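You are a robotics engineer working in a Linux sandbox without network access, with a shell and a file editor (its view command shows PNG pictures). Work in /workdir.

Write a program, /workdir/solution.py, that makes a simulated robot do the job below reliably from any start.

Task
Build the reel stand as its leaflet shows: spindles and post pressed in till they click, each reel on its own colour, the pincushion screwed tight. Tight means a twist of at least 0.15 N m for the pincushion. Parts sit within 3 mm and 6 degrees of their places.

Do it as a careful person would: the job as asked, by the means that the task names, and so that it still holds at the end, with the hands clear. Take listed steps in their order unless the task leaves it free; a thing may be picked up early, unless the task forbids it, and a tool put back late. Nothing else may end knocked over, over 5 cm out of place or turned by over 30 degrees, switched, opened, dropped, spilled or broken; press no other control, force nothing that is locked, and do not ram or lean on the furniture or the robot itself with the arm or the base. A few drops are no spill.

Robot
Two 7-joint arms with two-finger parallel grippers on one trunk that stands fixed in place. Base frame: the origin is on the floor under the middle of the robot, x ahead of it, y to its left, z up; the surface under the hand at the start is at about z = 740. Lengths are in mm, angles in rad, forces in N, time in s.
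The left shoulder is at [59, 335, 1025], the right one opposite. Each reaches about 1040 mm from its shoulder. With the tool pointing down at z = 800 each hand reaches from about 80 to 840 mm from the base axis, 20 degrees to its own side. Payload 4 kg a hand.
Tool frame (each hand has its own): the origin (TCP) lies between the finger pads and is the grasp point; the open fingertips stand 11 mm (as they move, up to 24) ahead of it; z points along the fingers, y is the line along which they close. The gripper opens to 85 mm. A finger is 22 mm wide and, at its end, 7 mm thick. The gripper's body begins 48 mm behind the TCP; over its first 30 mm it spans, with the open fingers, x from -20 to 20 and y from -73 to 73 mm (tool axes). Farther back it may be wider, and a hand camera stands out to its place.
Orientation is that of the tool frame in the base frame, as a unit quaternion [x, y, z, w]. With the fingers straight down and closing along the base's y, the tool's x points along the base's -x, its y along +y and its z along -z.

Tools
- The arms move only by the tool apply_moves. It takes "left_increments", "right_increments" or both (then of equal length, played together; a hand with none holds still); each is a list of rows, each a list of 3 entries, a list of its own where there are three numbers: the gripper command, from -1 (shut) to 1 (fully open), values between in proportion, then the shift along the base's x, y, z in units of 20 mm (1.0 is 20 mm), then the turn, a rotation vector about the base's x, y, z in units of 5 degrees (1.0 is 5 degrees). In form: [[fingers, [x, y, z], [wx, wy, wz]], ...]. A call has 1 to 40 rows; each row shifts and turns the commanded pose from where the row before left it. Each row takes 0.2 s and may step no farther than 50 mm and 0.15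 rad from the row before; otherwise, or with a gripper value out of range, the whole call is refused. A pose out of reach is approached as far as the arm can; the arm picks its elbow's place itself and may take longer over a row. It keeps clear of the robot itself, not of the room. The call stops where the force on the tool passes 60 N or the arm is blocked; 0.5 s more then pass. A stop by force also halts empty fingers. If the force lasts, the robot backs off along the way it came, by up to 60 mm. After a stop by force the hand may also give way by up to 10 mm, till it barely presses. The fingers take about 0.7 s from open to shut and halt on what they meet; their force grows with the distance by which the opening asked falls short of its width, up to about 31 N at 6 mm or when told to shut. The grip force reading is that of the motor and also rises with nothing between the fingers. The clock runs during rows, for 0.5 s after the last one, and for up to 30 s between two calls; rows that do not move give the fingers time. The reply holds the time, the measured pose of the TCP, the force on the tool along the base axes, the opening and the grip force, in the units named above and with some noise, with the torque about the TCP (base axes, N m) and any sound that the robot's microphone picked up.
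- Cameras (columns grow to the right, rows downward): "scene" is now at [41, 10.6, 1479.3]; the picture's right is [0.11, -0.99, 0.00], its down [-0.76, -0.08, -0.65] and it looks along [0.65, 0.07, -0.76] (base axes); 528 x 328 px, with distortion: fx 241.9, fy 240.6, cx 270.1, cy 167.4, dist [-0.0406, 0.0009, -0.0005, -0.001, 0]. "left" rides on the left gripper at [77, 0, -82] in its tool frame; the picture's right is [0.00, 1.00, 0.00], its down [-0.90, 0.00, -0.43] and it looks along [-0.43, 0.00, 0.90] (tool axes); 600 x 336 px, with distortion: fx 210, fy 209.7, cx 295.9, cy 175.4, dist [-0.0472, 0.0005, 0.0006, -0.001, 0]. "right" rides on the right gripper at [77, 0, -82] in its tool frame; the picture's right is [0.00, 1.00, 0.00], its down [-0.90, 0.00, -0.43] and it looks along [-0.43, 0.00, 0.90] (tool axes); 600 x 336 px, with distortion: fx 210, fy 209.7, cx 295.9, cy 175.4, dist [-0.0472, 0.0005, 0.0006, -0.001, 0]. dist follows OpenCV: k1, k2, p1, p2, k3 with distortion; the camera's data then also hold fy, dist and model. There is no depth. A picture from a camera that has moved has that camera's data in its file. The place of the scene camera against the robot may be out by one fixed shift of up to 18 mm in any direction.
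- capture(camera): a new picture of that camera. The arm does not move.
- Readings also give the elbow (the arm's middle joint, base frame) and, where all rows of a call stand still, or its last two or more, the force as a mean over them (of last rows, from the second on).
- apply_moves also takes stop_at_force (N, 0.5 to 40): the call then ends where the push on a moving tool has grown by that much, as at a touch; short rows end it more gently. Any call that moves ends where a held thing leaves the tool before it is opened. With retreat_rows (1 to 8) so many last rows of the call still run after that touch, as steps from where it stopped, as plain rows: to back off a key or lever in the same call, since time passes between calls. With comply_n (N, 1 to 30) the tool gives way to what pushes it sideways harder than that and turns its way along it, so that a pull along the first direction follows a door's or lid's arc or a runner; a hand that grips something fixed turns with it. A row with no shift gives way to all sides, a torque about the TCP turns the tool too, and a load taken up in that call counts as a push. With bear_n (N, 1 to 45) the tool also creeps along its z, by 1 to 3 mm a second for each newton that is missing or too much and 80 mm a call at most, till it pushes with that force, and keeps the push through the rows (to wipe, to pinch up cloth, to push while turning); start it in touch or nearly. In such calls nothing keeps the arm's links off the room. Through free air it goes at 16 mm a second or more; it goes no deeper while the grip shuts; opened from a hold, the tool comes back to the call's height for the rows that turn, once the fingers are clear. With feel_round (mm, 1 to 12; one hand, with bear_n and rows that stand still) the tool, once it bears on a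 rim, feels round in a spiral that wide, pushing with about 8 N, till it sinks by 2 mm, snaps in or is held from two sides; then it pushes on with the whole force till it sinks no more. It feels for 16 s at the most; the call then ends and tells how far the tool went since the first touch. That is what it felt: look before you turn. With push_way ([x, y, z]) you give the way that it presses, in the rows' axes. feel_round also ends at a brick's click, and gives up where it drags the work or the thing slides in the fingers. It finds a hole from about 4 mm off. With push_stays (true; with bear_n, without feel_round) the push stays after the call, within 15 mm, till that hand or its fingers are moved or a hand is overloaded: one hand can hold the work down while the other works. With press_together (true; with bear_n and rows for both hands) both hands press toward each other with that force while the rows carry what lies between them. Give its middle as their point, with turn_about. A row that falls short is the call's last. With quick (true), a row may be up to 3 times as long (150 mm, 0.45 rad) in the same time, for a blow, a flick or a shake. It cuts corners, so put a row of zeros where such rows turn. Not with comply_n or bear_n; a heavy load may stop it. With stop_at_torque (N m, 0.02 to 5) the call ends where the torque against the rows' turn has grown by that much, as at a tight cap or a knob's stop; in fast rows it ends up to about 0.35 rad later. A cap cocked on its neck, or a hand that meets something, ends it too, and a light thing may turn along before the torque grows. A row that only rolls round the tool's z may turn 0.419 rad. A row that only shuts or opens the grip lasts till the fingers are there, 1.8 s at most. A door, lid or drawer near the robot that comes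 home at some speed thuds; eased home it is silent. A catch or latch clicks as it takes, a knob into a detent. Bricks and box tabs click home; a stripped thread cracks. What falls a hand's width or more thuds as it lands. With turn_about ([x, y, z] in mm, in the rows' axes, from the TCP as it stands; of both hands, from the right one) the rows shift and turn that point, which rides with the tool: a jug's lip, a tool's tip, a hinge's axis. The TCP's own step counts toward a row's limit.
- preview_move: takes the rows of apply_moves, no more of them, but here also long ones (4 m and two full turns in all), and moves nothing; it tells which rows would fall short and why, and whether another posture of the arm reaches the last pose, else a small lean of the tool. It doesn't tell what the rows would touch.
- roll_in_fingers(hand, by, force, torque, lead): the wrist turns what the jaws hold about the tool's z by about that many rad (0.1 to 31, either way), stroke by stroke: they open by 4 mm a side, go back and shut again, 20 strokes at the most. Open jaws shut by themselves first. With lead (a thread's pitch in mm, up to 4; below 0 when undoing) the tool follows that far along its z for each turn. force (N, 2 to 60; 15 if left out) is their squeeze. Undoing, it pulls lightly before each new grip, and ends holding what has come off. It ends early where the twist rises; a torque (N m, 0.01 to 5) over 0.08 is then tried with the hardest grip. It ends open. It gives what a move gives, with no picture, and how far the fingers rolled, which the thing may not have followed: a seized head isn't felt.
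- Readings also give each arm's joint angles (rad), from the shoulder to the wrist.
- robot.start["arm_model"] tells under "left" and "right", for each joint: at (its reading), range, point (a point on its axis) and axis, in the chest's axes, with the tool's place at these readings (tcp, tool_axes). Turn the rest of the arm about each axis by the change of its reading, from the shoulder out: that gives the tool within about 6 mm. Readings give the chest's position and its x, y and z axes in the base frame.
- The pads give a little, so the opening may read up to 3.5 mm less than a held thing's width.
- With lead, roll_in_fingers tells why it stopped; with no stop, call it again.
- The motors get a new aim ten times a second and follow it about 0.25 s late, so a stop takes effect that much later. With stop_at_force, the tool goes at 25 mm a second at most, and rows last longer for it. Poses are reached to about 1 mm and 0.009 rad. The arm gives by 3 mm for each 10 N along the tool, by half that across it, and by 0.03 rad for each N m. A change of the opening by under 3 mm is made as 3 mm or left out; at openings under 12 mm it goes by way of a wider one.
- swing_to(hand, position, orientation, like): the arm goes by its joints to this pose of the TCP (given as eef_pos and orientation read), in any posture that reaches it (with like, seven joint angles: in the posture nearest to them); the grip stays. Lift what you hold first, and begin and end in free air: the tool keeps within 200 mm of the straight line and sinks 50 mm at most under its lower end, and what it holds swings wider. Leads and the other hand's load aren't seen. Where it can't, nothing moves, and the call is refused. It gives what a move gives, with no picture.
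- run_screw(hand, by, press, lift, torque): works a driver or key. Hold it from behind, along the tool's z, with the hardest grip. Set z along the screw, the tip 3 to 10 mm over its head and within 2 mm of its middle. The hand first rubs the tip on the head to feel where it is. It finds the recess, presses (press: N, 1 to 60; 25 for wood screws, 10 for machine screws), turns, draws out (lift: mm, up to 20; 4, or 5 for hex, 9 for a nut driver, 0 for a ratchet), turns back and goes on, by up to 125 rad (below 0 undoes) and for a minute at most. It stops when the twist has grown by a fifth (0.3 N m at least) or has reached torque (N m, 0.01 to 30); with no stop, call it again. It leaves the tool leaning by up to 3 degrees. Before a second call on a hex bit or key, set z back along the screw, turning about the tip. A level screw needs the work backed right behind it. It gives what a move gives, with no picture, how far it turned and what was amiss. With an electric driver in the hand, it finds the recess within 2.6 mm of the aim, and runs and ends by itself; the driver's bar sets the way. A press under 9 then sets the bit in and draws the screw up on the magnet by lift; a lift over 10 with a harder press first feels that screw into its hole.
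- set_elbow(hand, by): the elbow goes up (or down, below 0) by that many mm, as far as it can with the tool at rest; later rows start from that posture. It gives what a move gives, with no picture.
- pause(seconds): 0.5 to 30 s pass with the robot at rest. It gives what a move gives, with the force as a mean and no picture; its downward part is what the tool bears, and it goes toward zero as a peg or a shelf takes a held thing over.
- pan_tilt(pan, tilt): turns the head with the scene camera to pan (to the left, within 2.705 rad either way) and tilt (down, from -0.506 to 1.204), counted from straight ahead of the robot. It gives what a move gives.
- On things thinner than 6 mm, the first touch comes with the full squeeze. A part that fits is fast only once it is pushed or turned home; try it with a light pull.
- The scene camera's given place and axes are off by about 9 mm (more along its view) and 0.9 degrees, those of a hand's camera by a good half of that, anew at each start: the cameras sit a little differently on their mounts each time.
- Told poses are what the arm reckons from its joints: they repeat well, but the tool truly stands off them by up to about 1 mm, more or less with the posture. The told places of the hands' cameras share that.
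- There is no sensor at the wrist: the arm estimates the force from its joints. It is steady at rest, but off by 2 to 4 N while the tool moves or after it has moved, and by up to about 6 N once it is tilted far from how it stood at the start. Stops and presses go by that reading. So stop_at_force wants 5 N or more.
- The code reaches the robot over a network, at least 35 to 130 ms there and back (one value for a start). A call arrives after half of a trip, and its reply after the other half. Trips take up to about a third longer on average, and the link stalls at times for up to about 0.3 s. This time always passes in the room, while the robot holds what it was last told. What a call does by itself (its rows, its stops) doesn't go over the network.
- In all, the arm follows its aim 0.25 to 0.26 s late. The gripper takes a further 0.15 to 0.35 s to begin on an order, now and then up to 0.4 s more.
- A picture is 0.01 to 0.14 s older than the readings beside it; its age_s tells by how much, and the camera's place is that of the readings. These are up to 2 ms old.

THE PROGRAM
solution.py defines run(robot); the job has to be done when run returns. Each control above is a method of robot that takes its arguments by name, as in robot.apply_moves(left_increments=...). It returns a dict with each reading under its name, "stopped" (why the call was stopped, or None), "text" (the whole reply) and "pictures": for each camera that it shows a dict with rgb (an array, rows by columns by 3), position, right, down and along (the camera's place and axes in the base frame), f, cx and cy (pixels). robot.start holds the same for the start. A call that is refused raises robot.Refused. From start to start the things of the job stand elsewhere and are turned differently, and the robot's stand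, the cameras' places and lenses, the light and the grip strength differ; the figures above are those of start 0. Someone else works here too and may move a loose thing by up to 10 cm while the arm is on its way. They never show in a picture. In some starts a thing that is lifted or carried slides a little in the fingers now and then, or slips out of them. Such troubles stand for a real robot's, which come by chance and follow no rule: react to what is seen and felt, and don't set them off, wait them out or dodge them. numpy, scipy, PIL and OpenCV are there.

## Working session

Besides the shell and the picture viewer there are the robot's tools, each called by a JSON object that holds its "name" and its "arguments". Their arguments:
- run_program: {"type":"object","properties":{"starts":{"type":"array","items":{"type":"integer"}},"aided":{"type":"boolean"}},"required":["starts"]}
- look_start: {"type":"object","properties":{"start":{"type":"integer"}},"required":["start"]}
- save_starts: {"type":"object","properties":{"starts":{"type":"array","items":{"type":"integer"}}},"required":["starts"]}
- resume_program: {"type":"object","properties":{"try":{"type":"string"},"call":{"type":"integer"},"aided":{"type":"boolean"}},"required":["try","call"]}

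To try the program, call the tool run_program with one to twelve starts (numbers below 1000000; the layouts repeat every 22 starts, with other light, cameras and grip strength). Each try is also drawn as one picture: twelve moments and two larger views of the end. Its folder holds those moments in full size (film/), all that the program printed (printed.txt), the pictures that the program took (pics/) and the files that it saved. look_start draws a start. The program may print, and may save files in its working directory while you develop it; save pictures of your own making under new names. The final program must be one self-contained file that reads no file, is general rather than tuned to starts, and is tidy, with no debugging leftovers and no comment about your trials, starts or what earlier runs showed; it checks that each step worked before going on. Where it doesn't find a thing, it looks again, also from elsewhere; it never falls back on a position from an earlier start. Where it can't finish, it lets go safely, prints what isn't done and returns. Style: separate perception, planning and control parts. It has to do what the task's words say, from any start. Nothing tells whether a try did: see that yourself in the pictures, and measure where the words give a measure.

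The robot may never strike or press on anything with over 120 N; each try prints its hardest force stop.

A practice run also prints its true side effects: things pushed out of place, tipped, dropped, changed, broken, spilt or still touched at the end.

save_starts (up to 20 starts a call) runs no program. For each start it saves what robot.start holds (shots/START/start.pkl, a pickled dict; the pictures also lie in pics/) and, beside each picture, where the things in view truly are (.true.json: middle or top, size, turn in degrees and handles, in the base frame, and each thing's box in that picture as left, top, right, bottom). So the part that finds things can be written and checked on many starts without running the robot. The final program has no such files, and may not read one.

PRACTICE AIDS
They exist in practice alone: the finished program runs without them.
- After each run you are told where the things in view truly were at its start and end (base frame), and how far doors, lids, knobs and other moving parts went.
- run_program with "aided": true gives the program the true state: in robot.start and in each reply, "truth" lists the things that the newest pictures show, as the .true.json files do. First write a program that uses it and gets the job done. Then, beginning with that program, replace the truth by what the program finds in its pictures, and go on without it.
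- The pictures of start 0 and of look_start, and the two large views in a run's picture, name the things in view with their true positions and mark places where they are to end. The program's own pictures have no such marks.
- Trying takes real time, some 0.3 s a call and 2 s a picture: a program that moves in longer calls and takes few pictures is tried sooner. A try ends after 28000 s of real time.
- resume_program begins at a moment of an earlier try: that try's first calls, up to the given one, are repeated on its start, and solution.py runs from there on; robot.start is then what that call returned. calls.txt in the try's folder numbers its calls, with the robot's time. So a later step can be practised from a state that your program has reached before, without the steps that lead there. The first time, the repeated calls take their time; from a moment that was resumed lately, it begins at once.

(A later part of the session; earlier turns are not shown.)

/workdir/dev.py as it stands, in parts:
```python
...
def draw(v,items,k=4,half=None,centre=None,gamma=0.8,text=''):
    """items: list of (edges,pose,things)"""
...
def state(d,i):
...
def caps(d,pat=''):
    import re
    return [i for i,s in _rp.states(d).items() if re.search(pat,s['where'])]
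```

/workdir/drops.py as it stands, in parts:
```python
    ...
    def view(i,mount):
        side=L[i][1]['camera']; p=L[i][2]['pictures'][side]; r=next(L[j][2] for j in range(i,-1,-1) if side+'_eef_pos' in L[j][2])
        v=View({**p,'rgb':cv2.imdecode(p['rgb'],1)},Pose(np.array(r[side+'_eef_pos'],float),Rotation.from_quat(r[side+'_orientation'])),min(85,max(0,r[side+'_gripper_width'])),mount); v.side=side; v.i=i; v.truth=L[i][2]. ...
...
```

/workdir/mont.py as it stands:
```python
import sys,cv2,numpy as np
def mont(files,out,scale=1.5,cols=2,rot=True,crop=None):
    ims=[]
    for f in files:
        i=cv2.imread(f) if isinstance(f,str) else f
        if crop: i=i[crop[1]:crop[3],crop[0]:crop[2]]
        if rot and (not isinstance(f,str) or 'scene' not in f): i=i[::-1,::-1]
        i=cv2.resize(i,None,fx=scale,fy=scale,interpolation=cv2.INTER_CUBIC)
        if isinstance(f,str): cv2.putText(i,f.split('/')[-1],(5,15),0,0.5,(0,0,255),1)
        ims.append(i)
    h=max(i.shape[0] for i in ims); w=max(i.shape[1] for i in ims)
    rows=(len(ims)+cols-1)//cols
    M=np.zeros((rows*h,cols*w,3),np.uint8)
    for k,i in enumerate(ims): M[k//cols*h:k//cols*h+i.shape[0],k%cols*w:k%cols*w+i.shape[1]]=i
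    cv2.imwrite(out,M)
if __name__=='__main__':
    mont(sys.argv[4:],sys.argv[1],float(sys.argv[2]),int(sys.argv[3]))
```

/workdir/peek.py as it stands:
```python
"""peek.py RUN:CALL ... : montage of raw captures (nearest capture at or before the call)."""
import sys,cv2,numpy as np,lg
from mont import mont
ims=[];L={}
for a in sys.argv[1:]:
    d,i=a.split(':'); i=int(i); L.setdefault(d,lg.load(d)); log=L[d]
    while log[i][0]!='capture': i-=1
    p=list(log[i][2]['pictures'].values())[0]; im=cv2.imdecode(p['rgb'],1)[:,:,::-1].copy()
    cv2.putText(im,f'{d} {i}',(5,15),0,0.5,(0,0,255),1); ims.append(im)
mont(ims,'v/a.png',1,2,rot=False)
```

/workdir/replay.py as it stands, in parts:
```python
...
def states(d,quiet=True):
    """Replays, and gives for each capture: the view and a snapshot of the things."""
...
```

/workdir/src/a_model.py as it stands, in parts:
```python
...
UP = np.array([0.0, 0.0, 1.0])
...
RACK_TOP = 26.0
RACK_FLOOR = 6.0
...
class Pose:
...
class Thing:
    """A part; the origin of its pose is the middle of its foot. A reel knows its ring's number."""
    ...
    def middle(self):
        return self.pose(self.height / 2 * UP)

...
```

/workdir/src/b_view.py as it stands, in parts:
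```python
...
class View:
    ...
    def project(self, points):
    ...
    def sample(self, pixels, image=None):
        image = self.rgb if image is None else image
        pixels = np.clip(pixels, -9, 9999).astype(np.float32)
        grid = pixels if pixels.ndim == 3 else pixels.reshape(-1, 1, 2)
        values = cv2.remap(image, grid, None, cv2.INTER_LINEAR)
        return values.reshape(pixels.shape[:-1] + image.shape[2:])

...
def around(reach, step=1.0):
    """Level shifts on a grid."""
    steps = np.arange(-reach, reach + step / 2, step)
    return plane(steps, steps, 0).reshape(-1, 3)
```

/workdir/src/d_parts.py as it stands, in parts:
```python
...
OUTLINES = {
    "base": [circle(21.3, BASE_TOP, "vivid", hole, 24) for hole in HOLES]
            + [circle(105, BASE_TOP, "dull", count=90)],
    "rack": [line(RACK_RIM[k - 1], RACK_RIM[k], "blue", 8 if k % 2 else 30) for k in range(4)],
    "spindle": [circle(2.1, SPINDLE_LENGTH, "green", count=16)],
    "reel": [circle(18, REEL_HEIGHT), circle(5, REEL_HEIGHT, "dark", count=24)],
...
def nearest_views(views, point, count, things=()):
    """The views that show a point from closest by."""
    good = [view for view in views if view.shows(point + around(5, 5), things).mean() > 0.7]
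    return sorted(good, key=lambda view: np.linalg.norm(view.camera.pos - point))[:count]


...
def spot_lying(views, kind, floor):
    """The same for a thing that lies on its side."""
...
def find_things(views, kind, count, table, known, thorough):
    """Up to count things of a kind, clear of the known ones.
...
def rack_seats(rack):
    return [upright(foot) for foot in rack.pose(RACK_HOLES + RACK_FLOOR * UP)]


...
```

```bash
cd /workdir && cat src/a_model.py src/b_view.py
```

```text
"""Builds the reel stand: spindles, reels, post, bobbin disc, bobbins, pincushion.

Lengths are in mm and angles in degrees unless a name says otherwise. The file has four parts:
the shapes of things and hands, perception, planning and control.
"""
from collections import Counter
from contextlib import suppress
from copy import copy
from dataclasses import dataclass, field, replace
from functools import cache, cached_property, partial
from itertools import product
from operator import itemgetter

import cv2
import numpy as np
from scipy import ndimage
from scipy.optimize import least_squares, linear_sum_assignment
from scipy.spatial.transform import Rotation

# ======================================================================================
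# Shapes
# ======================================================================================

UP = np.array([0.0, 0.0, 1.0])
TABLE_Z = 740.0
BASE_TOP = 22.0
TENON_TOP = 37.0
HOLE_FLOOR = 8.5
HOLE_CIRCLE = 78.0
PIN_CIRCLE = 38.0
RACK_TOP = 26.0
RACK_FLOOR = 6.0
RACK_PITCH = 40.0
SPINDLE_LENGTH = 75.0
REEL_HEIGHT = 46.0
FLANGE = 4.0
POST_SHOULDER = 95.0
POST_NECK = 115.0
POST_HEIGHT = 129.0
DISC_PLATE = 8.0
DISC_HEIGHT = 23.5
BOBBIN_HEIGHT = 11.5
CUSHION_RIM = 25.0
CUSHION_HEIGHT = 41.0
CUSHION_SEAT = 118.3
THREAD_LENGTH = 7.5
THREAD_LEAD = 1.25


def heading(angle):
    """Level unit vector(s) at that angle from the x axis."""
    angle = np.radians(angle)
    return np.stack([np.cos(angle), np.sin(angle), np.zeros_like(angle)], -1)


def turn(angle):
    return Rotation.from_euler("z", angle, degrees=True)


def tipping(axis):
    """The shortest turn that brings the vertical onto an axis."""
    normal = np.cross(UP, axis)
    sine = np.linalg.norm(normal)
    return Rotation.from_rotvec(normal / (sine + 1e-12) * np.arctan2(sine, axis[2]))


def wrap(angle, period=360.0):
    return (angle + period / 2) % period - period / 2


@dataclass(frozen=True)
class Pose:
    pos: np.ndarray
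    rot: Rotation = field(default_factory=Rotation.identity)

    def __call__(self, points):
        return np.asarray(points, float) @ self.rot.as_matrix().T + self.pos

    def __mul__(self, other):
        return Pose(self(other.pos), self.rot * other.rot)

    def inv(self):
        return Pose(-self.rot.inv().apply(self.pos), self.rot.inv())

    def shifted(self, by):
        return Pose(self.pos + by, self.rot)

    def turned(self, rot, about):
        return Pose(about + rot.apply(self.pos - about), rot * self.rot)

    @property
    def yaw(self):
        x_axis = self.rot.apply([1, 0, 0])
        return np.degrees(np.arctan2(x_axis[1], x_axis[0]))

    @property
    def tilt(self):
        return np.degrees(np.arccos(np.clip(self.rot.apply(UP)[2], -1, 1)))


def upright(pos, yaw=0.0):
    return Pose(np.array(pos, float), turn(yaw))


def still_point(start, end, height):
    """The point at that height about which a thing has turned from one pose to another."""
    change = end * start.inv()
    rows = change.rot.as_matrix()[:2]
    return np.r_[np.linalg.solve(np.eye(2) - rows[:, :2], rows[:, 2] * height + change.pos[:2]), height]


@dataclass(frozen=True)
class Solid:
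    """An upright cylinder (one half width) or box (two) in a thing's own frame."""
    half: tuple
    low: float
    high: float
    at: tuple = (0.0, 0.0)

    def distance(self, points):
        flat = np.abs(points[..., :2] - self.at)
        if len(self.half) == 1:
            flat = np.linalg.norm(flat, axis=-1, keepdims=True)
        height = np.maximum(self.low - points[..., 2:], points[..., 2:] - self.high)
        out = np.concatenate([flat - self.half, height], -1)
        return np.linalg.norm(np.maximum(out, 0), axis=-1) + np.minimum(out.max(-1), 0)

    def cuts(self, points, eye):
        """Which lines of sight from the points to an eye pass through the solid."""
        middle = np.array([*self.at, (self.low + self.high) / 2])
        half = np.array([self.half[0], self.half[-1], (self.high - self.low) / 2]) - 0.15
        start, sight = points - middle, eye - points + 1e-9
        ends = np.stack([(-half - start) / sight, (half - start) / sight])
        enter = np.maximum(ends.min(0).max(-1), 1.5 / np.linalg.norm(sight, axis=-1))
        leave = np.minimum(ends.max(0).min(-1), 1)
        if len(self.half) == 2:
            return enter < leave
        start, sight = start[:, :2], sight[:, :2]
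        closest = np.clip(-(start * sight).sum(1) / (sight * sight).sum(1), enter, leave)
        return (enter < leave) & (np.linalg.norm(start + closest[:, None] * sight, axis=1) < half[0])


PINS = PIN_CIRCLE * heading(np.arange(4) * 90.0)
HOLES = HOLE_CIRCLE * heading(np.arange(6) * 60.0)
SOLIDS = {
    "base": [Solid((105,), 0, BASE_TOP), Solid((8, 8), BASE_TOP, TENON_TOP)],
    "rack": [Solid((122, 20), 0, RACK_TOP)],
    "spindle": [Solid((4,), 1, SPINDLE_LENGTH - 4), Solid((0.5,), 0, SPINDLE_LENGTH)],
    "reel": [Solid((18,), 0, FLANGE), Solid((16.5,), FLANGE, REEL_HEIGHT - FLANGE),
             Solid((18,), REEL_HEIGHT - FLANGE, REEL_HEIGHT)],
    "post": [Solid((14, 14), 0, POST_SHOULDER), Solid((8, 8), POST_SHOULDER, POST_NECK - 1.5),
             Solid((3.8,), POST_NECK - 1.5, POST_HEIGHT)],
    "disc": [Solid((52,), 0, DISC_PLATE), Solid((14, 14), DISC_PLATE, DISC_HEIGHT)]
            + [Solid((2.5,), DISC_PLATE, DISC_HEIGHT, tuple(pin[:2])) for pin in PINS],
    "bobbin": [Solid((10.5,), 0, BOBBIN_HEIGHT)],
    "cushion": [Solid((22,), 0, CUSHION_RIM), Solid((18,), CUSHION_RIM, 34),
                Solid((12,), 34, CUSHION_HEIGHT)],
}


@dataclass(eq=False)
class Thing:
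    """A part; the origin of its pose is the middle of its foot. A reel knows its ring's number."""
    kind: str
    pose: Pose
    ring: int = -1

    def distance(self, points):
        local = self.pose.inv()(points)
        return np.min([solid.distance(local) for solid in SOLIDS[self.kind]], 0)

    def hides(self, points, eye):
        inverse = self.pose.inv()
        points, eye = inverse(points), inverse(eye)
        return np.any([solid.cuts(points, eye) for solid in SOLIDS[self.kind]], 0)

    @property
    def height(self):
        return max(solid.high for solid in SOLIDS[self.kind])

    @property
    def radius(self):
        return np.linalg.norm(SOLIDS[self.kind][0].half)

    @property
    def lies(self):
        return self.pose.tilt > 45

    @property
    def middle(self):
        return self.pose(self.height / 2 * UP)

    @property
    def top(self):
        return self.middle + self.radius * UP if self.lies else self.pose(self.height * UP)

    @property
    def end_for_end(self):
        """Its pose with foot and top swapped."""
        return self.pose * Pose(self.height * UP, Rotation.from_quat([1, 0, 0, 0]))


def lying(kind, place, yaw):
    """A thing on its side, with its middle over a place and its top toward yaw."""
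    thing = Thing(kind, Pose(place, turn(yaw) * Rotation.from_euler("y", 90, degrees=True)))
    thing.pose = thing.pose.shifted(place - thing.middle + SOLIDS[kind][0].half[0] * UP)
    return thing


PAD_MIDDLE = np.array([0.0, 0.0, 5.5])
CAMERA_PLACE = np.array([77.0, 0.0, -82.0])
CAMERA_AXIS = np.array([-0.43, 0.0, 0.9])


def finger_advance(opening):
    """How far the fingers stand ahead of their fully open place."""
    return min(13.3, np.sqrt(57.15 ** 2 - (opening / 2 - 4.9) ** 2) - 43.05)


def fingertips(opening):
    """The two corners of the pads' front edge, seen along the line on which they close."""
    return np.array([[x, 0, 11 + finger_advance(opening)] for x in (-11, 11)])


def block(front, back, steps):
    """Points filling a block between two faces (half width in x, least y, most y, z)."""
    u, v, w = np.meshgrid(np.linspace(-1, 1, steps[0]), np.linspace(0, 1, steps[1]),
                          np.linspace(0, 1, steps[2]))
    half, y0, y1, z = (np.outer(1 - w.ravel(), front) + np.outer(w.ravel(), back)).T
    return np.stack([u.ravel() * half, y0 + v.ravel() * (y1 - y0), z], -1)


def finger_blocks(opening):
    """The links of both fingers as clouds of points in the tool frame."""
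    y, z = opening / 2, finger_advance(opening)
    links = [block((11, y, y + 7.5, z + 11), (11, y, y + 7.5, z - 27), (5, 2, 7)),
             block((8, y + 7, y + 13, z + 1), (8, y + 7, y + 15, z - 22), (3, 2, 4)),
             block((14, y + 1, y + 16, z - 26), (14, y + 1, y + 32, z - 42), (4, 4, 3)),
             block((20, y + 1, y + 14, z - 30), (20, 7, 22, -80), (5, 3, 7)),
             block((14, y + 14, y + 32, z - 36), (14, 48, 72, -85), (4, 3, 6))]
    return [link * [1, side, 1] for link in links for side in (1, -1)]


@cache
def hand_points(opening):
    """Fingers, palm, wrist and camera as one cloud of points in the tool frame."""
    palm = block((20, -40, 40, -50), (38, -45, 45, -90), (5, 7, 4))
    wrist = block((42, -42, 42, -90), (50, -50, 50, -320), (5, 5, 10))
    camera = block((18, -25, 25, -72), (18, -25, 25, -110), (3, 4, 3)) + [80, 0, 0]
    return np.vstack(finger_blocks(opening) + [palm, wrist, camera])


# ======================================================================================
# Perception: pictures, edges and the fitting of outlines
# ======================================================================================

WOOD = np.array([0.75, 0.57, 0.34])
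CHANNELS = {
    "any": lambda rgb: rgb,
    "light": lambda rgb: rgb.mean(-1, keepdims=True),
    "dark": lambda rgb: -rgb.mean(-1, keepdims=True),
    "blue": lambda rgb: rgb[..., 2:],
    "brass": lambda rgb: -rgb[..., 2:],
    "green": lambda rgb: rgb[..., 1:2],
    "yellow": lambda rgb: rgb[..., 1:2] - rgb[..., 2:],
    "vivid": lambda rgb: np.ptp(rgb, axis=-1, keepdims=True),
    "dull": lambda rgb: -np.ptp(rgb, axis=-1, keepdims=True),
    "pink": lambda rgb: np.minimum(rgb[..., :1] + rgb[..., 2:] - 2 * rgb[..., 1:2], 0.25),
    "wood": lambda rgb: -np.linalg.norm(rgb - WOOD, axis=-1, keepdims=True),
}


class View:
    """A hand camera's picture with the pose of the tool that carried it."""

    def __init__(self, picture, tool, opening, mount):
        self.tool, self.opening = tool, opening
        axes = np.array([picture["right"], picture["down"], picture["along"]], float).T
        self.told = Pose(np.array(picture["position"], float), Rotation.from_matrix(axes))
        self.focal = np.array([picture["f"], picture.get("fy", picture["f"])])
        self.centre = np.array([picture["cx"], picture["cy"]])
        self.dist = np.array(picture.get("dist", np.zeros(5)), float)
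        self.rgb = cv2.GaussianBlur(np.asarray(picture["rgb"], np.float32) / 255, (0, 0), 0.6)
        self.set_mount(mount)
        self.balance()

    def set_mount(self, mount):
        """Corrects the camera's told pose by a shift and a turn in its own axes."""
        self.camera = self.told * Pose(mount[:3], Rotation.from_rotvec(mount[3:]))
        self.axes = self.camera.rot.as_matrix()
        self.__dict__.pop("free", None)

    @cached_property
    def free(self):
        """1 where the picture isn't covered by the hand, else 0."""
        free = np.pad(np.ones(np.subtract(self.rgb.shape[:2], 4), np.float32), 2)
        for link in finger_blocks(self.opening) + [block((0, -40, 40, -60), (35, -40, 40, -66), (3, 9, 2))]:
            hull = cv2.convexHull(self.project(self.tool(link)).round().astype(np.int32))
            cv2.fillConvexPoly(free, hull, 0)
        return free

    def balance(self):
        """Takes out exposure and colour cast by the wood of the table."""
        pixels = self.project(plane(np.arange(520, 840, 5), np.arange(-450, 450, 5), TABLE_Z))
        rgb = self.sample(pixels)[self.sample(pixels, self.free) > 0.5] + 1e-3
        green, blue = rgb[:, 1] / rgb[:, 0], rgb[:, 2] / rgb[:, 0]
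        wood = rgb[(abs(green - 0.76) < 0.14) & (abs(blue - 0.45) < 0.17) & (rgb[:, 0] > 0.35)]
        if len(wood) > 100:
            self.rgb *= (WOOD / np.median(wood, 0)).astype(np.float32)

    def project(self, points):
        local = (points - self.camera.pos) @ self.axes
        depth = np.maximum(local[..., 2], 1)
        x, y = local[..., 0] / depth, local[..., 1] / depth
        r2 = np.minimum(x * x + y * y, 5)
        k1, k2, p1, p2, k3 = self.dist
        gain = 1 + r2 * (k1 + r2 * (k2 + r2 * k3))
        bent = np.stack([x * gain + 2 * p1 * x * y + p2 * (r2 + 2 * x * x),
                         y * gain + 2 * p2 * x * y + p1 * (r2 + 2 * y * y)], -1)
        return bent * self.focal + self.centre

    def sample(self, pixels, image=None):
        image = self.rgb if image is None else image
        pixels = np.clip(pixels, -9, 9999).astype(np.float32)
        grid = pixels if pixels.ndim == 3 else pixels.reshape(-1, 1, 2)
        values = cv2.remap(image, grid, None, cv2.INTER_LINEAR)
        return values.reshape(pixels.shape[:-1] + image.shape[2:])

    def shows(self, points, things=()):
        """Which of the points are in the picture and behind neither a finger nor a thing."""
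        seen = self.sample(self.project(points), self.free) > 0.9
        for thing in things:
            seen &= ~thing.hides(points, self.camera.pos)
        return seen


def plane(xs, ys, z):
    return np.stack(np.broadcast_arrays(xs[:, None], ys[None, :], z), -1).astype(float)


@dataclass
class Edge:
    """Points along an outline. Seen from above, the channel is higher to the left of it."""
    points: np.ndarray
    tangents: np.ndarray
    channel: str = "any"
    reach: float = np.inf

    def seen_from(self, eye):
        return self


@dataclass
class Dome:
    """The outline of an upright spheroid, which depends on where it is seen from."""
    radius: float
    rise: float
    z: float
    channel: str

    def seen_from(self, eye):
        half = np.array([self.radius, self.radius, self.rise])
        eye = (eye - self.z * UP) / half
        away = np.linalg.norm(eye)
        facing = tipping(eye)
        rim = circle(np.sqrt(1 - away ** -2), 1 / away)
        return Edge(facing.apply(rim.points) * half + self.z * UP, facing.apply(rim.tangents), self.channel)


@dataclass
class Flank:
    """One side of a cylinder's outline, or of a band that spreads less far round toward the eye."""
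    radius: float
    low: float
    high: float
    side: int
    channel: str
    spread: float

    def seen_from(self, eye):
        spread = min(np.arccos(min(self.radius / np.hypot(*eye[:2]), 1)), np.radians(self.spread))
        foot = self.radius * heading(np.degrees(np.arctan2(eye[1], eye[0]) + self.side * spread))
        return line(*[foot + self.low * UP, foot + self.high * UP][::self.side], self.channel, 12)


def flanks(radius, low, high, channel="any", spread=90):
    return [Flank(radius, low, high, side, channel, spread) for side in (1, -1)]


def circle(radius, z, channel="any", at=(0, 0, 0), count=36):
    angles = np.arange(count) * 360.0 / count
    points = np.add(at, radius * heading(angles) + z * UP)
    return Edge(points, heading(angles + 90), channel, radius)


def line(start, end, channel="any", count=8):
    start, span = np.array(start, float), np.subtract(end, start)
    points = start + np.linspace(0.12, 0.88, count)[:, None] * span
    return Edge(points, np.tile(span / np.linalg.norm(span), (count, 1)), channel)


def corners(half, z):
    return np.array([[1, -1, 0], [1, 1, 0], [-1, 1, 0], [-1, -1, 0]]) * half + z * UP


def square(half, z, channel="any", count=8):
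    ends = corners(half, z)
    return [line(ends[k - 1], ends[k], channel, count) for k in range(4)]


def uprights(half, low, high, count=10):
    return [line(a, b, count=count) for a, b in zip(corners(half, low), corners(half, high))]


def in_sight(view, edges, pose, things):
    """The stretches of the edges that the view shows."""
    eye = pose.inv()(view.camera.pos)
    edges = [edge.seen_from(eye) for edge in edges]
    seen = view.shows(pose(np.vstack([edge.points for edge in edges])), things)
    parts = np.split(seen, np.cumsum([len(edge.points) for edge in edges])[:-1])
    return [replace(edge, points=edge.points[part], tangents=edge.tangents[part])
            for edge, part in zip(edges, parts) if part.any()]


def normals(view, points, tangents):
    """Pixels of the points and the directions, in the picture, to the right of the edge."""
    pixels = view.project(points)
    along = view.project(points + 0.1 * tangents) - pixels
    along /= np.linalg.norm(along, axis=-1, keepdims=True) + 1e-9
    return pixels, np.stack([-along[..., 1], along[..., 0]], -1)


def contrast(view, pixels, across, channel):
    """The step in the channel across an edge at these pixels."""
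    step = CHANNELS[channel](view.sample(pixels - across)) \
        - CHANNELS[channel](view.sample(pixels + across))
    return np.linalg.norm(step, axis=-1) / np.sqrt(3) if channel == "any" else step[..., 0]


def trace(view, edges, pose, reach):
    """Finds each edge point in the picture, up to reach mm across the edge."""
    found = []
    for edge in edges:
        points = pose(edge.points)
        pixels, across = normals(view, points, pose.rot.apply(edge.tangents))
        scale = view.focal[0] / np.linalg.norm(points.mean(0) - view.camera.pos)
        span = max(1.5, min(reach, edge.reach) * scale)
        steps = np.arange(-np.ceil(2 * span), np.ceil(2 * span) + 1) / 2
        probes = pixels[:, None] + across[:, None] * steps[:, None]
        strength = contrast(view, probes, across[:, None], edge.channel)
        left, mid, right = strength[:, :-2], strength[:, 1:-1], strength[:, 2:]
        peaks = np.where((mid >= left) & (mid > right), np.maximum(mid, 0), 0)
        best = (peaks * np.exp(-0.7 * (steps[1:-1] / span) ** 2)).argmax(1)
        left, mid, right, peak = (a[np.arange(len(best)), best] for a in (left, mid, right, peaks))
        shift = 0.25 * (right - left) / np.maximum(2 * mid - left - right, 1e-6)
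        offset = steps[1:-1][best] + np.clip(shift, -0.25, 0.25)
        found.append((edge.points, pixels + across * offset[:, None], across,
                      np.clip((peak - 0.012) / 0.06, 0, 1)))
    return [np.concatenate(column) for column in zip(*found)]


def play(shift=(0, 0, 0), swing=(0, 0, 0), axes=Rotation.identity()):
    """The ways a pose may be off: expected shifts and turns along and about the axes."""
    ways = np.kron(np.eye(2), axes.as_matrix().T) * np.r_[shift, np.radians(swing)][:, None]
    return ways[ways.any(1)]


def fit(views, edges, pose, ways, reach, things=(), kind=None, pivot=None):
    """Moves a pose till its edges lie on those in the views.

    Gives the pose and the share of the visible edge points that were met.
    """
    pivot = pose.pos if pivot is None else pivot

    def moved(x):
        twist = x @ ways
        return pose.turned(Rotation.from_rotvec(twist[3:]), pivot).shifted(twist[:3])

    def misses(x, traces):
        now = moved(x)
        return np.concatenate([((view.project(now(points)) - pixels) * across).sum(1)
                               for view, (points, pixels, across, _) in traces])

    x = np.zeros(len(ways))
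    for span, spread in ((reach, 2.0), (reach / 2, 1.0), (reach / 4, 0.6), (0, 0.5)):
        now = moved(x)
        hiding = list(things) + ([Thing(kind, now)] if kind else [])
        seen = [(view, in_sight(view, edges, now, hiding)) for view in views]
        traces = [(view, trace(view, part, now, span)) for view, part in seen if part]
        if sum(len(found[0]) for _, found in traces) < 8:
            return pose, 0.0
        strength = np.concatenate([found[3] for _, found in traces])
        for _ in range(5):
            miss = misses(x, traces)
            slope = np.stack([misses(x + 1e-3 * e, traces) - miss for e in np.eye(len(x))], 1) * 1e3
            weight = strength / (1 + (miss / spread) ** 2) / spread ** 2
            x = x - np.linalg.solve(slope.T * weight @ slope + np.eye(len(x)),
                                    slope.T * weight @ miss + x)
    return moved(x), float(np.mean(strength * (abs(misses(x, traces)) < 1)))


def edge_scores(views, edges, pose, shifts, things=(), kind=None):
    """How well the edges meet the views for each of many shifts of the pose."""
    total, count = np.zeros(len(shifts)), 0
    hiding = list(things) + ([Thing(kind, pose)] if kind else [])
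    for view in views:
        for edge in in_sight(view, edges, pose, hiding):
            points = pose(edge.points) + shifts[:, None]
            pixels, across = normals(view, points, pose.rot.apply(edge.tangents))
            total += np.clip(contrast(view, pixels, across, edge.channel), -0.1, 0.1).sum(1)
            count += len(edge.points)
    return 10 * total / max(count, 8)


def around(reach, step=1.0):
    """Level shifts on a grid."""
    steps = np.arange(-reach, reach + step / 2, step)
    return plane(steps, steps, 0).reshape(-1, 3)
```

```bash
cd /workdir && (python replay.py 045_start3317 & python replay.py 045_start4401; wait); cat > t52.py <<'E'
from dev import *
d='045_start3317'
S=_rp.states(d)
prev=None
for i,s in S.items():
    if s['base'] and i>180 and i<410:
        P=Pose(s['base'][1][0],Rotation.from_quat(s['base'][1][1]))
        print(i,s['side'][0],P.pos,round(P.yaw,1),s['held'] and s['held'][0],s['where'][-30:])
ims=[]
for i in (372,383,400,402,405):
    n=state(d,i)
    ims.append(draw(n.v,[(OUTLINES[t.kind],t.pose,n.things) for t in [n.base]+n.mounted],k=2,half=160,text=str(i)))
mont(ims,'v/a.png',1,3,rot=False)
E
python t52.py
```

```text
replayed only 597 599
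045_start3317 160
replayed only 290 293
045_start4401 83EXC the cushion couldn't be fitted
EXC the spindle couldn't be fitted
Traceback (most recent call last):
  File "/workdir/t52.py", line 3, in <module>
    S=_rp.states(d)
      ^^^
NameError: name '_rp' is not defined
```

View /workdir/v/a.png

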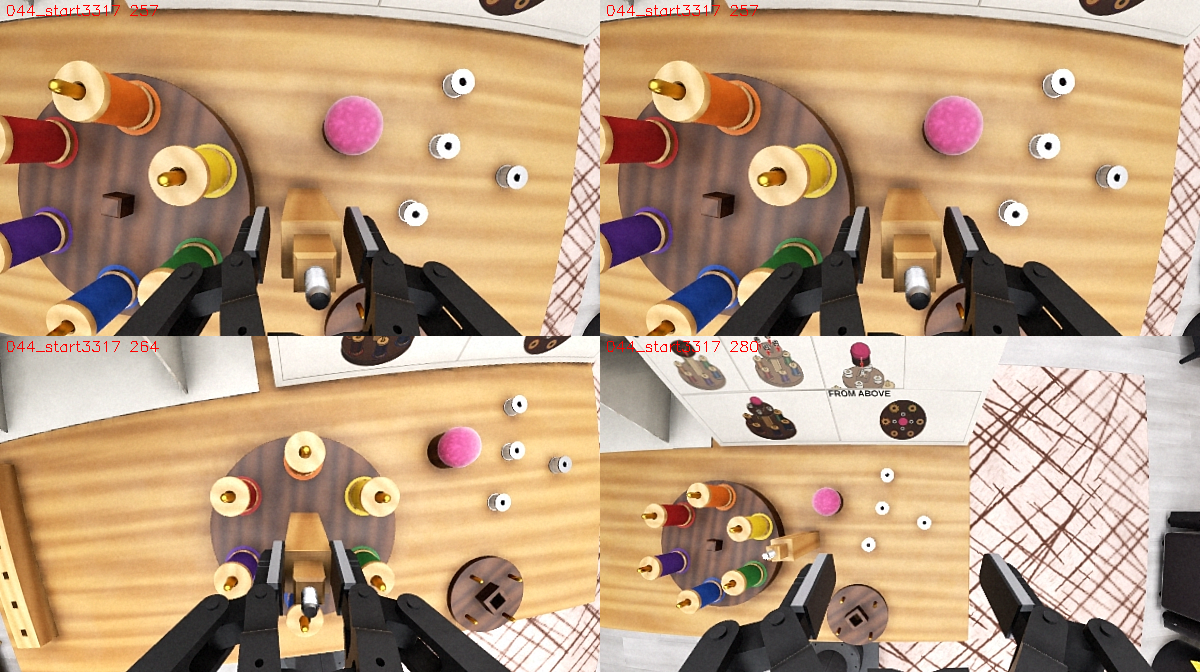

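```bash
cd /workdir && sed -i 's/^S=_rp.states(d)/import replay; S=replay.states(d)/' t52.py && python t52.py
```

```text
183 l [690.3 -22.7 738.8] 172.2 None fill>take>seize>confirm>look
190 l [690.3 -22.7 738.8] 172.2 reel >insert>start_on_seat>aim>look
198 l [690.5 -22.8 738.7] 172.3 None fill>put>sits>look
202 l [690.2 -22.7 738.4] 172.3 None fill>take>seize>confirm>look
204 l [690.2 -22.7 738.4] 172.3 None fill>take>seize>confirm>look
209 l [690.2 -22.7 738.4] 172.3 reel >insert>start_on_seat>aim>look
215 l [690.3 -22.7 738.7] 172.3 None fill>put>sits>look
218 l [690.2 -22.8 739. ] 172.3 None fill>take>seize>confirm>look
221 l [690.2 -22.8 739. ] 172.3 None fill>take>seize>confirm>look
227 l [690.2 -22.8 739. ] 172.3 reel >insert>start_on_seat>aim>look
234 l [690.2 -22.5 739. ] 172.2 None fill>put>sits>look
238 l [690.4 -22.5 738.9] 172.1 None fill>take>seize>confirm>look
240 l [690.4 -22.5 738.9] 172.1 None fill>take>seize>confirm>look
247 l [690.4 -22.5 738.9] 172.1 reel >insert>start_on_seat>aim>look
254 l [690.3 -22.4 738.4] 172.2 None fill>put>sits>look
259 r [690.4 -22.7 738.6] 172.3 None fill>take>seize>confirm>look
262 r [690.4 -22.7 738.6] 172.3 None fill>take>seize>confirm>look
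268 r [690.4 -22.7 738.6] 172.3 post >insert>start_on_seat>aim>look
274 r [689.6 -22.1 739.2] 172.3 None fill>put>sits>look
277 r [689.7 -22.3 739.6] 172.3 None fill>take>seize>confirm>look
280 r [689.7 -22.3 739.6] 172.3 None fill>take>seize>confirm>look
286 r [689.7 -22.3 739.6] 172.3 disc >insert>start_on_seat>aim>look
295 r [689.8 -22.1 739.3] 172.3 None fill>put>sits>look
298 r [689.6 -22.  739.3] 172.3 None fill>take>seize>confirm>look
300 r [689.6 -22.  739.3] 172.3 None fill>take>seize>confirm>look
307 r [689.6 -22.  739.3] 172.3 bobbin >insert>start_on_seat>aim>look
314 r [689.1 -22.8 739.6] 172.4 None fill>put>sits>look
317 r [689.3 -22.7 739.4] 172.4 None fill>take>seize>confirm>look
319 r [689.3 -22.7 739.4] 172.4 None fill>take>seize>confirm>look
325 r [689.3 -22.7 739.4] 172.4 bobbin >insert>start_on_seat>aim>look
332 r [688.6 -24.4 739.9] 172.5 None fill>put>sits>look
335 r [688.7 -24.  740. ] 172.4 None fill>take>seize>confirm>look
338 r [688.7 -24.  740. ] 172.4 None fill>take>seize>confirm>look
344 r [688.7 -24.  740. ] 172.4 bobbin >insert>start_on_seat>aim>look
354 r [688.7 -24.  739.7] 172.4 None fill>put>sits>look
357 r [688.4 -23.7 739.4] 172.5 None fill>take>seize>confirm>look
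360 r [688.4 -23.7 739.4] 172.5 None fill>take>seize>confirm>look
366 r [688.4 -23.7 739.4] 172.5 bobbin >insert>start_on_seat>aim>look
372 r [688.9 -23.  739.7] 172.5 None fill>put>sits>look
375 r [689.2 -23.1 739.8] 172.3 None fill>take>seize>confirm>look
377 r [689.2 -23.1 739.8] 172.3 None fill>take>seize>confirm>look
383 r [689.2 -23.1 739.8] 172.3 cushion >insert>start_on_seat>aim>look
400 r [688.3 -23.2 739.9] 172.4 None fill>put>sits>look
402 r [688.3 -23.2 739.9] 172.4 None fill>put>sits>look_from>look
405 r [688.3 -23.2 739.9] 172.4 None fill>put>sits>look_from>look
407 r [688.3 -23.2 739.9] 172.4 None ain>sweep_views>look_from>look
409 r [688.3 -23.2 739.9] 172.4 None ain>sweep_views>look_from>look
```

View /workdir/v/a.png

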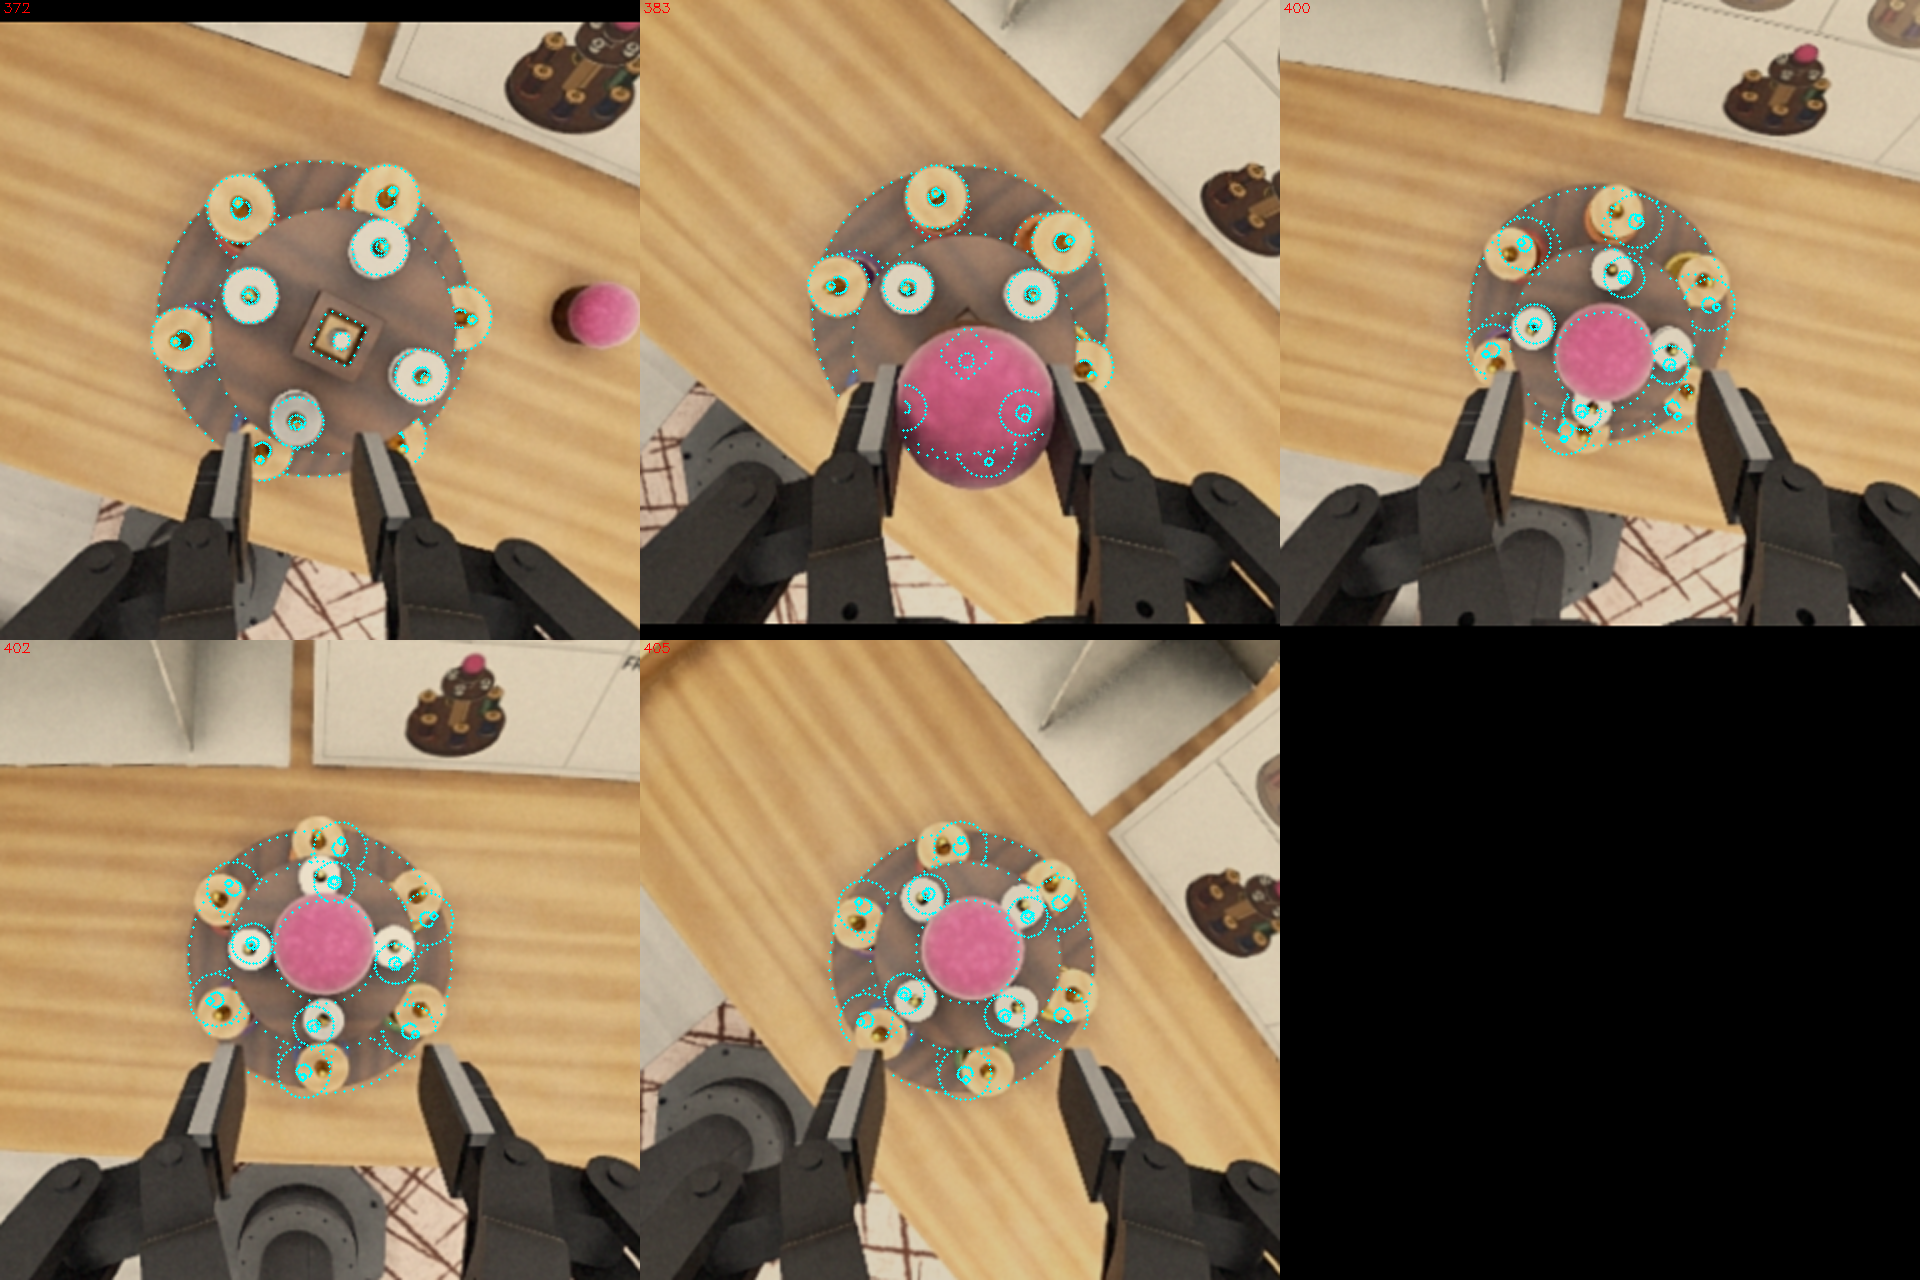

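```bash
cd /workdir && python lg.py 045_start4401 98 185 | cut -c1-170 | grep -v 'sweep_views' ; python peek.py 045_start4401:109 045_start4401:118 045_start4401:122 045_start4401:158 045_start4401:182 045_start4401:150
```

```text
98 t169 l 4 [6.0] p698.1,78.6,803.2 y-22 F1.2,-0.5,3.1 w8.0   put>insert>start_on_seat>feel_to
99 t171 l 10 [18] p698.2,78.6,800.1 y-22 F-1.0,-0.9,1.8 w8.0 STOP snap put>insert>feel_down>feel_to
100 t173 l 1  p697.7,78.2,799.9 y-22 F-0.3,-2.1,0.8 w25.6   put>release>set_opening
101 t174 l 6  p698.0,78.1,886.0 y-22 F-0.4,-2.0,1.7 w25.6   put>rise>move
102 capture left put>sits>look
103 t178 l 9  p751.7,394.9,864.9 y5 F-0.1,-0.2,1.2 w25.6   take>seize>travel>move
104 t179 l 1  p752.0,396.6,862.3 y5 F-0.4,-0.6,2.2 w25.6   take>seize>travel>move
105 capture left take>seize>confirm>look
106 t180 l 1  p752.1,395.7,860.9 y5 F0.4,-0.8,3.1 w25.6   take>seize>move
107 t184 l 13 [6.0] p752.5,395.9,798.0 y5 F0.0,-1.8,1.8 w25.6   take>seize>feel_to
108 capture left take>seize>confirm>look
109 t185 l 1  p752.6,395.8,798.9 y5 F-0.6,-1.6,2.3 w8.0   take>seize>grip>set_opening
110 t186 l 3  p751.7,395.9,824.1 y5 F0.3,0.6,1.8 w8.0   take>rise>move
111 t187 l 3  p751.5,395.3,899.5 y5 F1.1,-0.9,0.7 w8.0   put>insert>start_on_seat>aim>travel>rise>move
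112 t190 l 12  p617.3,-29.3,899.5 y-33 F-1.5,-1.1,0.7 w0.0 STOP  put>insert>start_on_seat>aim>travel>move
113 t192 l 1  p617.1,-29.5,899.9 y-33 F-1.6,-1.1,1.6 w26.0   let_go>release>set_opening
123 t202 l 8  p540.2,440.8,990.4 y-0 F0.0,-0.7,2.2 w84.8   look_again>use>park>travel>move
131 t238 r 8  p539.5,-439.6,990.2 y-0 F2.1,1.7,-1.2 w85.2   take>use>park>travel>move
132 t241 l 8  p792.2,396.2,864.0 y5 F0.6,-0.3,2.0 w25.6   take>seize>travel>move
133 t242 l 1  p791.9,396.6,862.3 y5 F-0.1,-0.4,1.5 w25.6   take>seize>travel>move
134 capture left take>seize>confirm>look
135 t245 l 13 [6.0] p791.7,397.2,796.9 y5 F-0.7,-1.0,1.8 w25.6   take>seize>feel_to
136 capture left take>seize>confirm>look
137 t246 l 1  p792.9,395.9,799.5 y5 F-0.5,-1.3,2.0 w25.6   take>seize>move
138 t247 l 1  p791.5,397.6,798.3 y5 F0.2,-2.1,1.9 w25.6   take>seize>move
139 t248 l 1  p791.6,397.4,798.4 y5 F0.2,-1.2,1.9 w8.0   take>seize>grip>set_opening
140 t250 l 3  p791.6,397.3,823.8 y5 F0.2,-0.5,1.4 w8.0   take>rise>move
141 t251 l 3  p791.7,397.0,899.9 y5 F0.3,-1.0,1.8 w8.0   put>insert>start_on_seat>aim>travel>rise>move
142 t255 l 12  p618.3,-28.3,898.9 y-33 F-0.2,-1.2,2.1 w8.0   put>insert>start_on_seat>aim>travel>move
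143 t256 l 3  p616.7,-29.1,842.7 y-33 F-0.7,-1.9,2.9 w8.0   put>insert>start_on_seat>aim>travel>move
144 capture left put>insert>start_on_seat>aim>look
145 t258 l 5 [6.0] p630.2,-37.3,824.2 y-33 F-1.5,-0.7,0.4 w8.0   put>insert>start_on_seat>approach>feel_to
146 t261 l 15 [6.0] p630.2,-37.3,811.6 y-33 F0.1,-0.6,1.6 w8.0 STOP  put>insert>start_on_seat>feel_to
147 t265 l 16  p629.8,-37.0,808.0 y-33 F-0.2,-1.1,0.9 w8.0   put>insert>start_on_seat>wiggle
148 t267 l 5 [6.0] p630.6,-37.5,801.6 y-32 F-0.7,0.5,3.1 w8.0   put>insert>start_on_seat>feel_to
149 t269 l 9 [18] p631.3,-38.3,801.4 y-32 F-0.6,-0.2,2.7 w8.0 STOP  put>insert>feel_down>feel_to
150 t272 l 14 [30] p633.2,-39.6,788.3 y-33 F-2.5,2.7,19.2 w7.6  snap put>insert>feel_down>feel_to
151 t273 l 1  p633.0,-39.6,788.3 y-33 F2.3,-0.6,1.7 w7.6   put>insert>feel_down>feel_to>ease
152 t274 l 1  p632.6,-39.1,788.0 y-32 F0.0,-0.3,0.4 w25.6   put>release>set_opening
153 t276 l 7  p632.7,-39.1,884.7 y-32 F-0.5,-0.3,1.6 w25.6   put>rise>move
154 capture left put>sits>look
155 t280 l 12  p711.7,394.0,865.0 y5 F0.4,-1.9,1.7 w25.6   take>seize>travel>move
156 t280 l 1  p711.8,394.2,861.4 y6 F-0.4,-0.7,1.4 w25.6   take>seize>travel>move
157 capture left take>seize>confirm>look
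165 t289 l 8  p541.2,440.0,989.5 y0 F-0.4,-1.2,1.5 w85.2   look_again>use>park>travel>move
166 t290 l 1  p539.8,439.8,989.8 y0 F-0.5,-0.9,1.8 w85.2   look_again>use>park>travel>move
174 t328 r 8  p540.9,-438.4,990.8 y-0 F1.0,1.6,1.2 w85.2   take>use>park>travel>move
175 t329 r 1  p539.1,-440.3,990.1 y-0 F1.1,1.9,1.1 w85.2   take>use>park>travel>move
176 t332 l 5  p671.9,393.4,863.8 y5 F-0.6,-0.3,3.0 w26.0   take>seize>travel>move
177 t333 l 1  p672.0,392.6,861.6 y6 F-0.1,0.5,1.6 w26.0   take>seize>travel>move
178 capture left take>seize>confirm>look
179 t334 l 1  p678.3,396.7,861.1 y6 F1.2,-0.1,2.7 w26.0   take>seize>move
180 t337 l 13 [6.0] p676.6,397.1,797.3 y6 F0.2,0.3,1.5 w26.0   take>seize>feel_to
181 capture left take>seize>confirm>look
```

View /workdir/v/a.png

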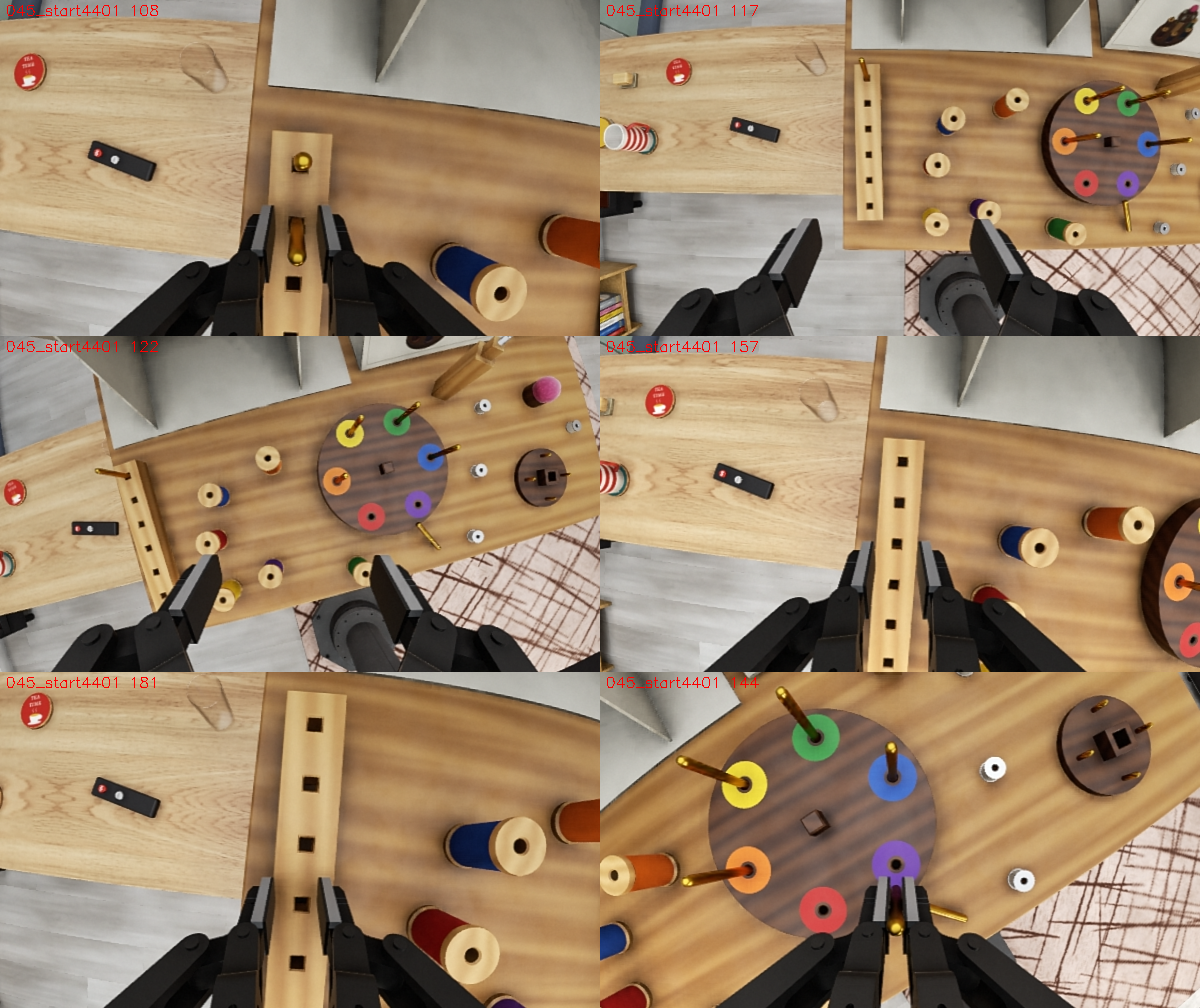

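```bash
cd /workdir && cat > t53.py <<'E'
import dev
from dev import *
d='045_start4401'
cs=[i for i in caps(d,'look_again') ]
print(cs)
groups=[[cs[0]]]
for c in cs[1:]:
    (groups[-1].append(c) if c-groups[-1][-1]<6 else groups.append([c]))
for g in groups[:3]:
    ns=[state(d,i) for i in g]; views=[n.v for n in ns]; n=ns[-1]
    known=[t for t in n.things if t.kind!='spindle' or t in n.mounted]
    dev.DBG=[]
    r=find_things(views,'spindle',1,n.table,known,True)
    print(g,[(t.middle,round(t.pose.yaw)) for t in r])
    print([(t.middle.round(),round(s,2),round(m,2)) for t,s,m in dev.DBG])
    print('raw',[(t.middle.round(),round(s,2)) for t,s,*_ in spot_lying(views,'spindle',0)])
    def filled(spindle):
        mouth = spindle.pose((RACK_TOP - RACK_FLOOR) * UP)
        return np.median([view.sample(view.project(mouth + around(1.5, 1.5)))[:, 0].mean() for view in nearest_views(views, mouth, 3)] or 0)
    print('filled',np.round([filled(Thing('spindle',s)) for s in rack_seats(n.rack)],2), n.table)
ims=[]
for n in ns:
    c=n.v.project(np.array([570,-65,748.]))
    if 0<c[0]<600 and 0<c[1]<336: ims.append(draw(n.v,[(OUTLINES['base'],n.base.pose,n.things)],k=5,half=45,centre=c,text=str(n.i)))
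mont(ims,'v/a.png',1,3,rot=False)
E
python t53.py
```

```text
[117, 119, 122, 125, 127, 130, 160, 162, 164, 168, 170, 173, 185, 187, 189, 193, 195, 197, 205, 208, 211, 215, 217, 219, 227, 230, 232, 235, 237, 239, 247, 249, 252, 255, 258, 261, 269, 272, 274, 278, 280, 282]
[117, 119, 122, 125, 127, 130] []
[(array([758.,  30., 765.]), 0.55, 0.13)]
raw [(array([761.,  39., 744.]), 0.5)]
filled [0.2 0.2 0.2 0.2 0.2 0.4] Table(low=array([ 518., -436.]), high=array([899., 440.]), back=np.float64(857.0))
[160, 162, 164, 168, 170, 173] []
[(array([759.,  31., 765.]), 0.56, 0.13)]
raw [(array([761.,  40., 744.]), 0.51)]
filled [0.2 0.2 0.2 0.2 0.2 0.2] Table(low=array([ 518., -436.]), high=array([899., 440.]), back=np.float64(857.0))
[185, 187, 189, 193, 195, 197] []
[(array([756.,  31., 765.]), 0.55, 0.08)]
raw [(array([764.,  40., 744.]), 0.51)]
filled [0.2 0.2 0.2 0.2 0.2 0.2] Table(low=array([ 518., -436.]), high=array([899., 440.]), back=np.float64(857.0))
```

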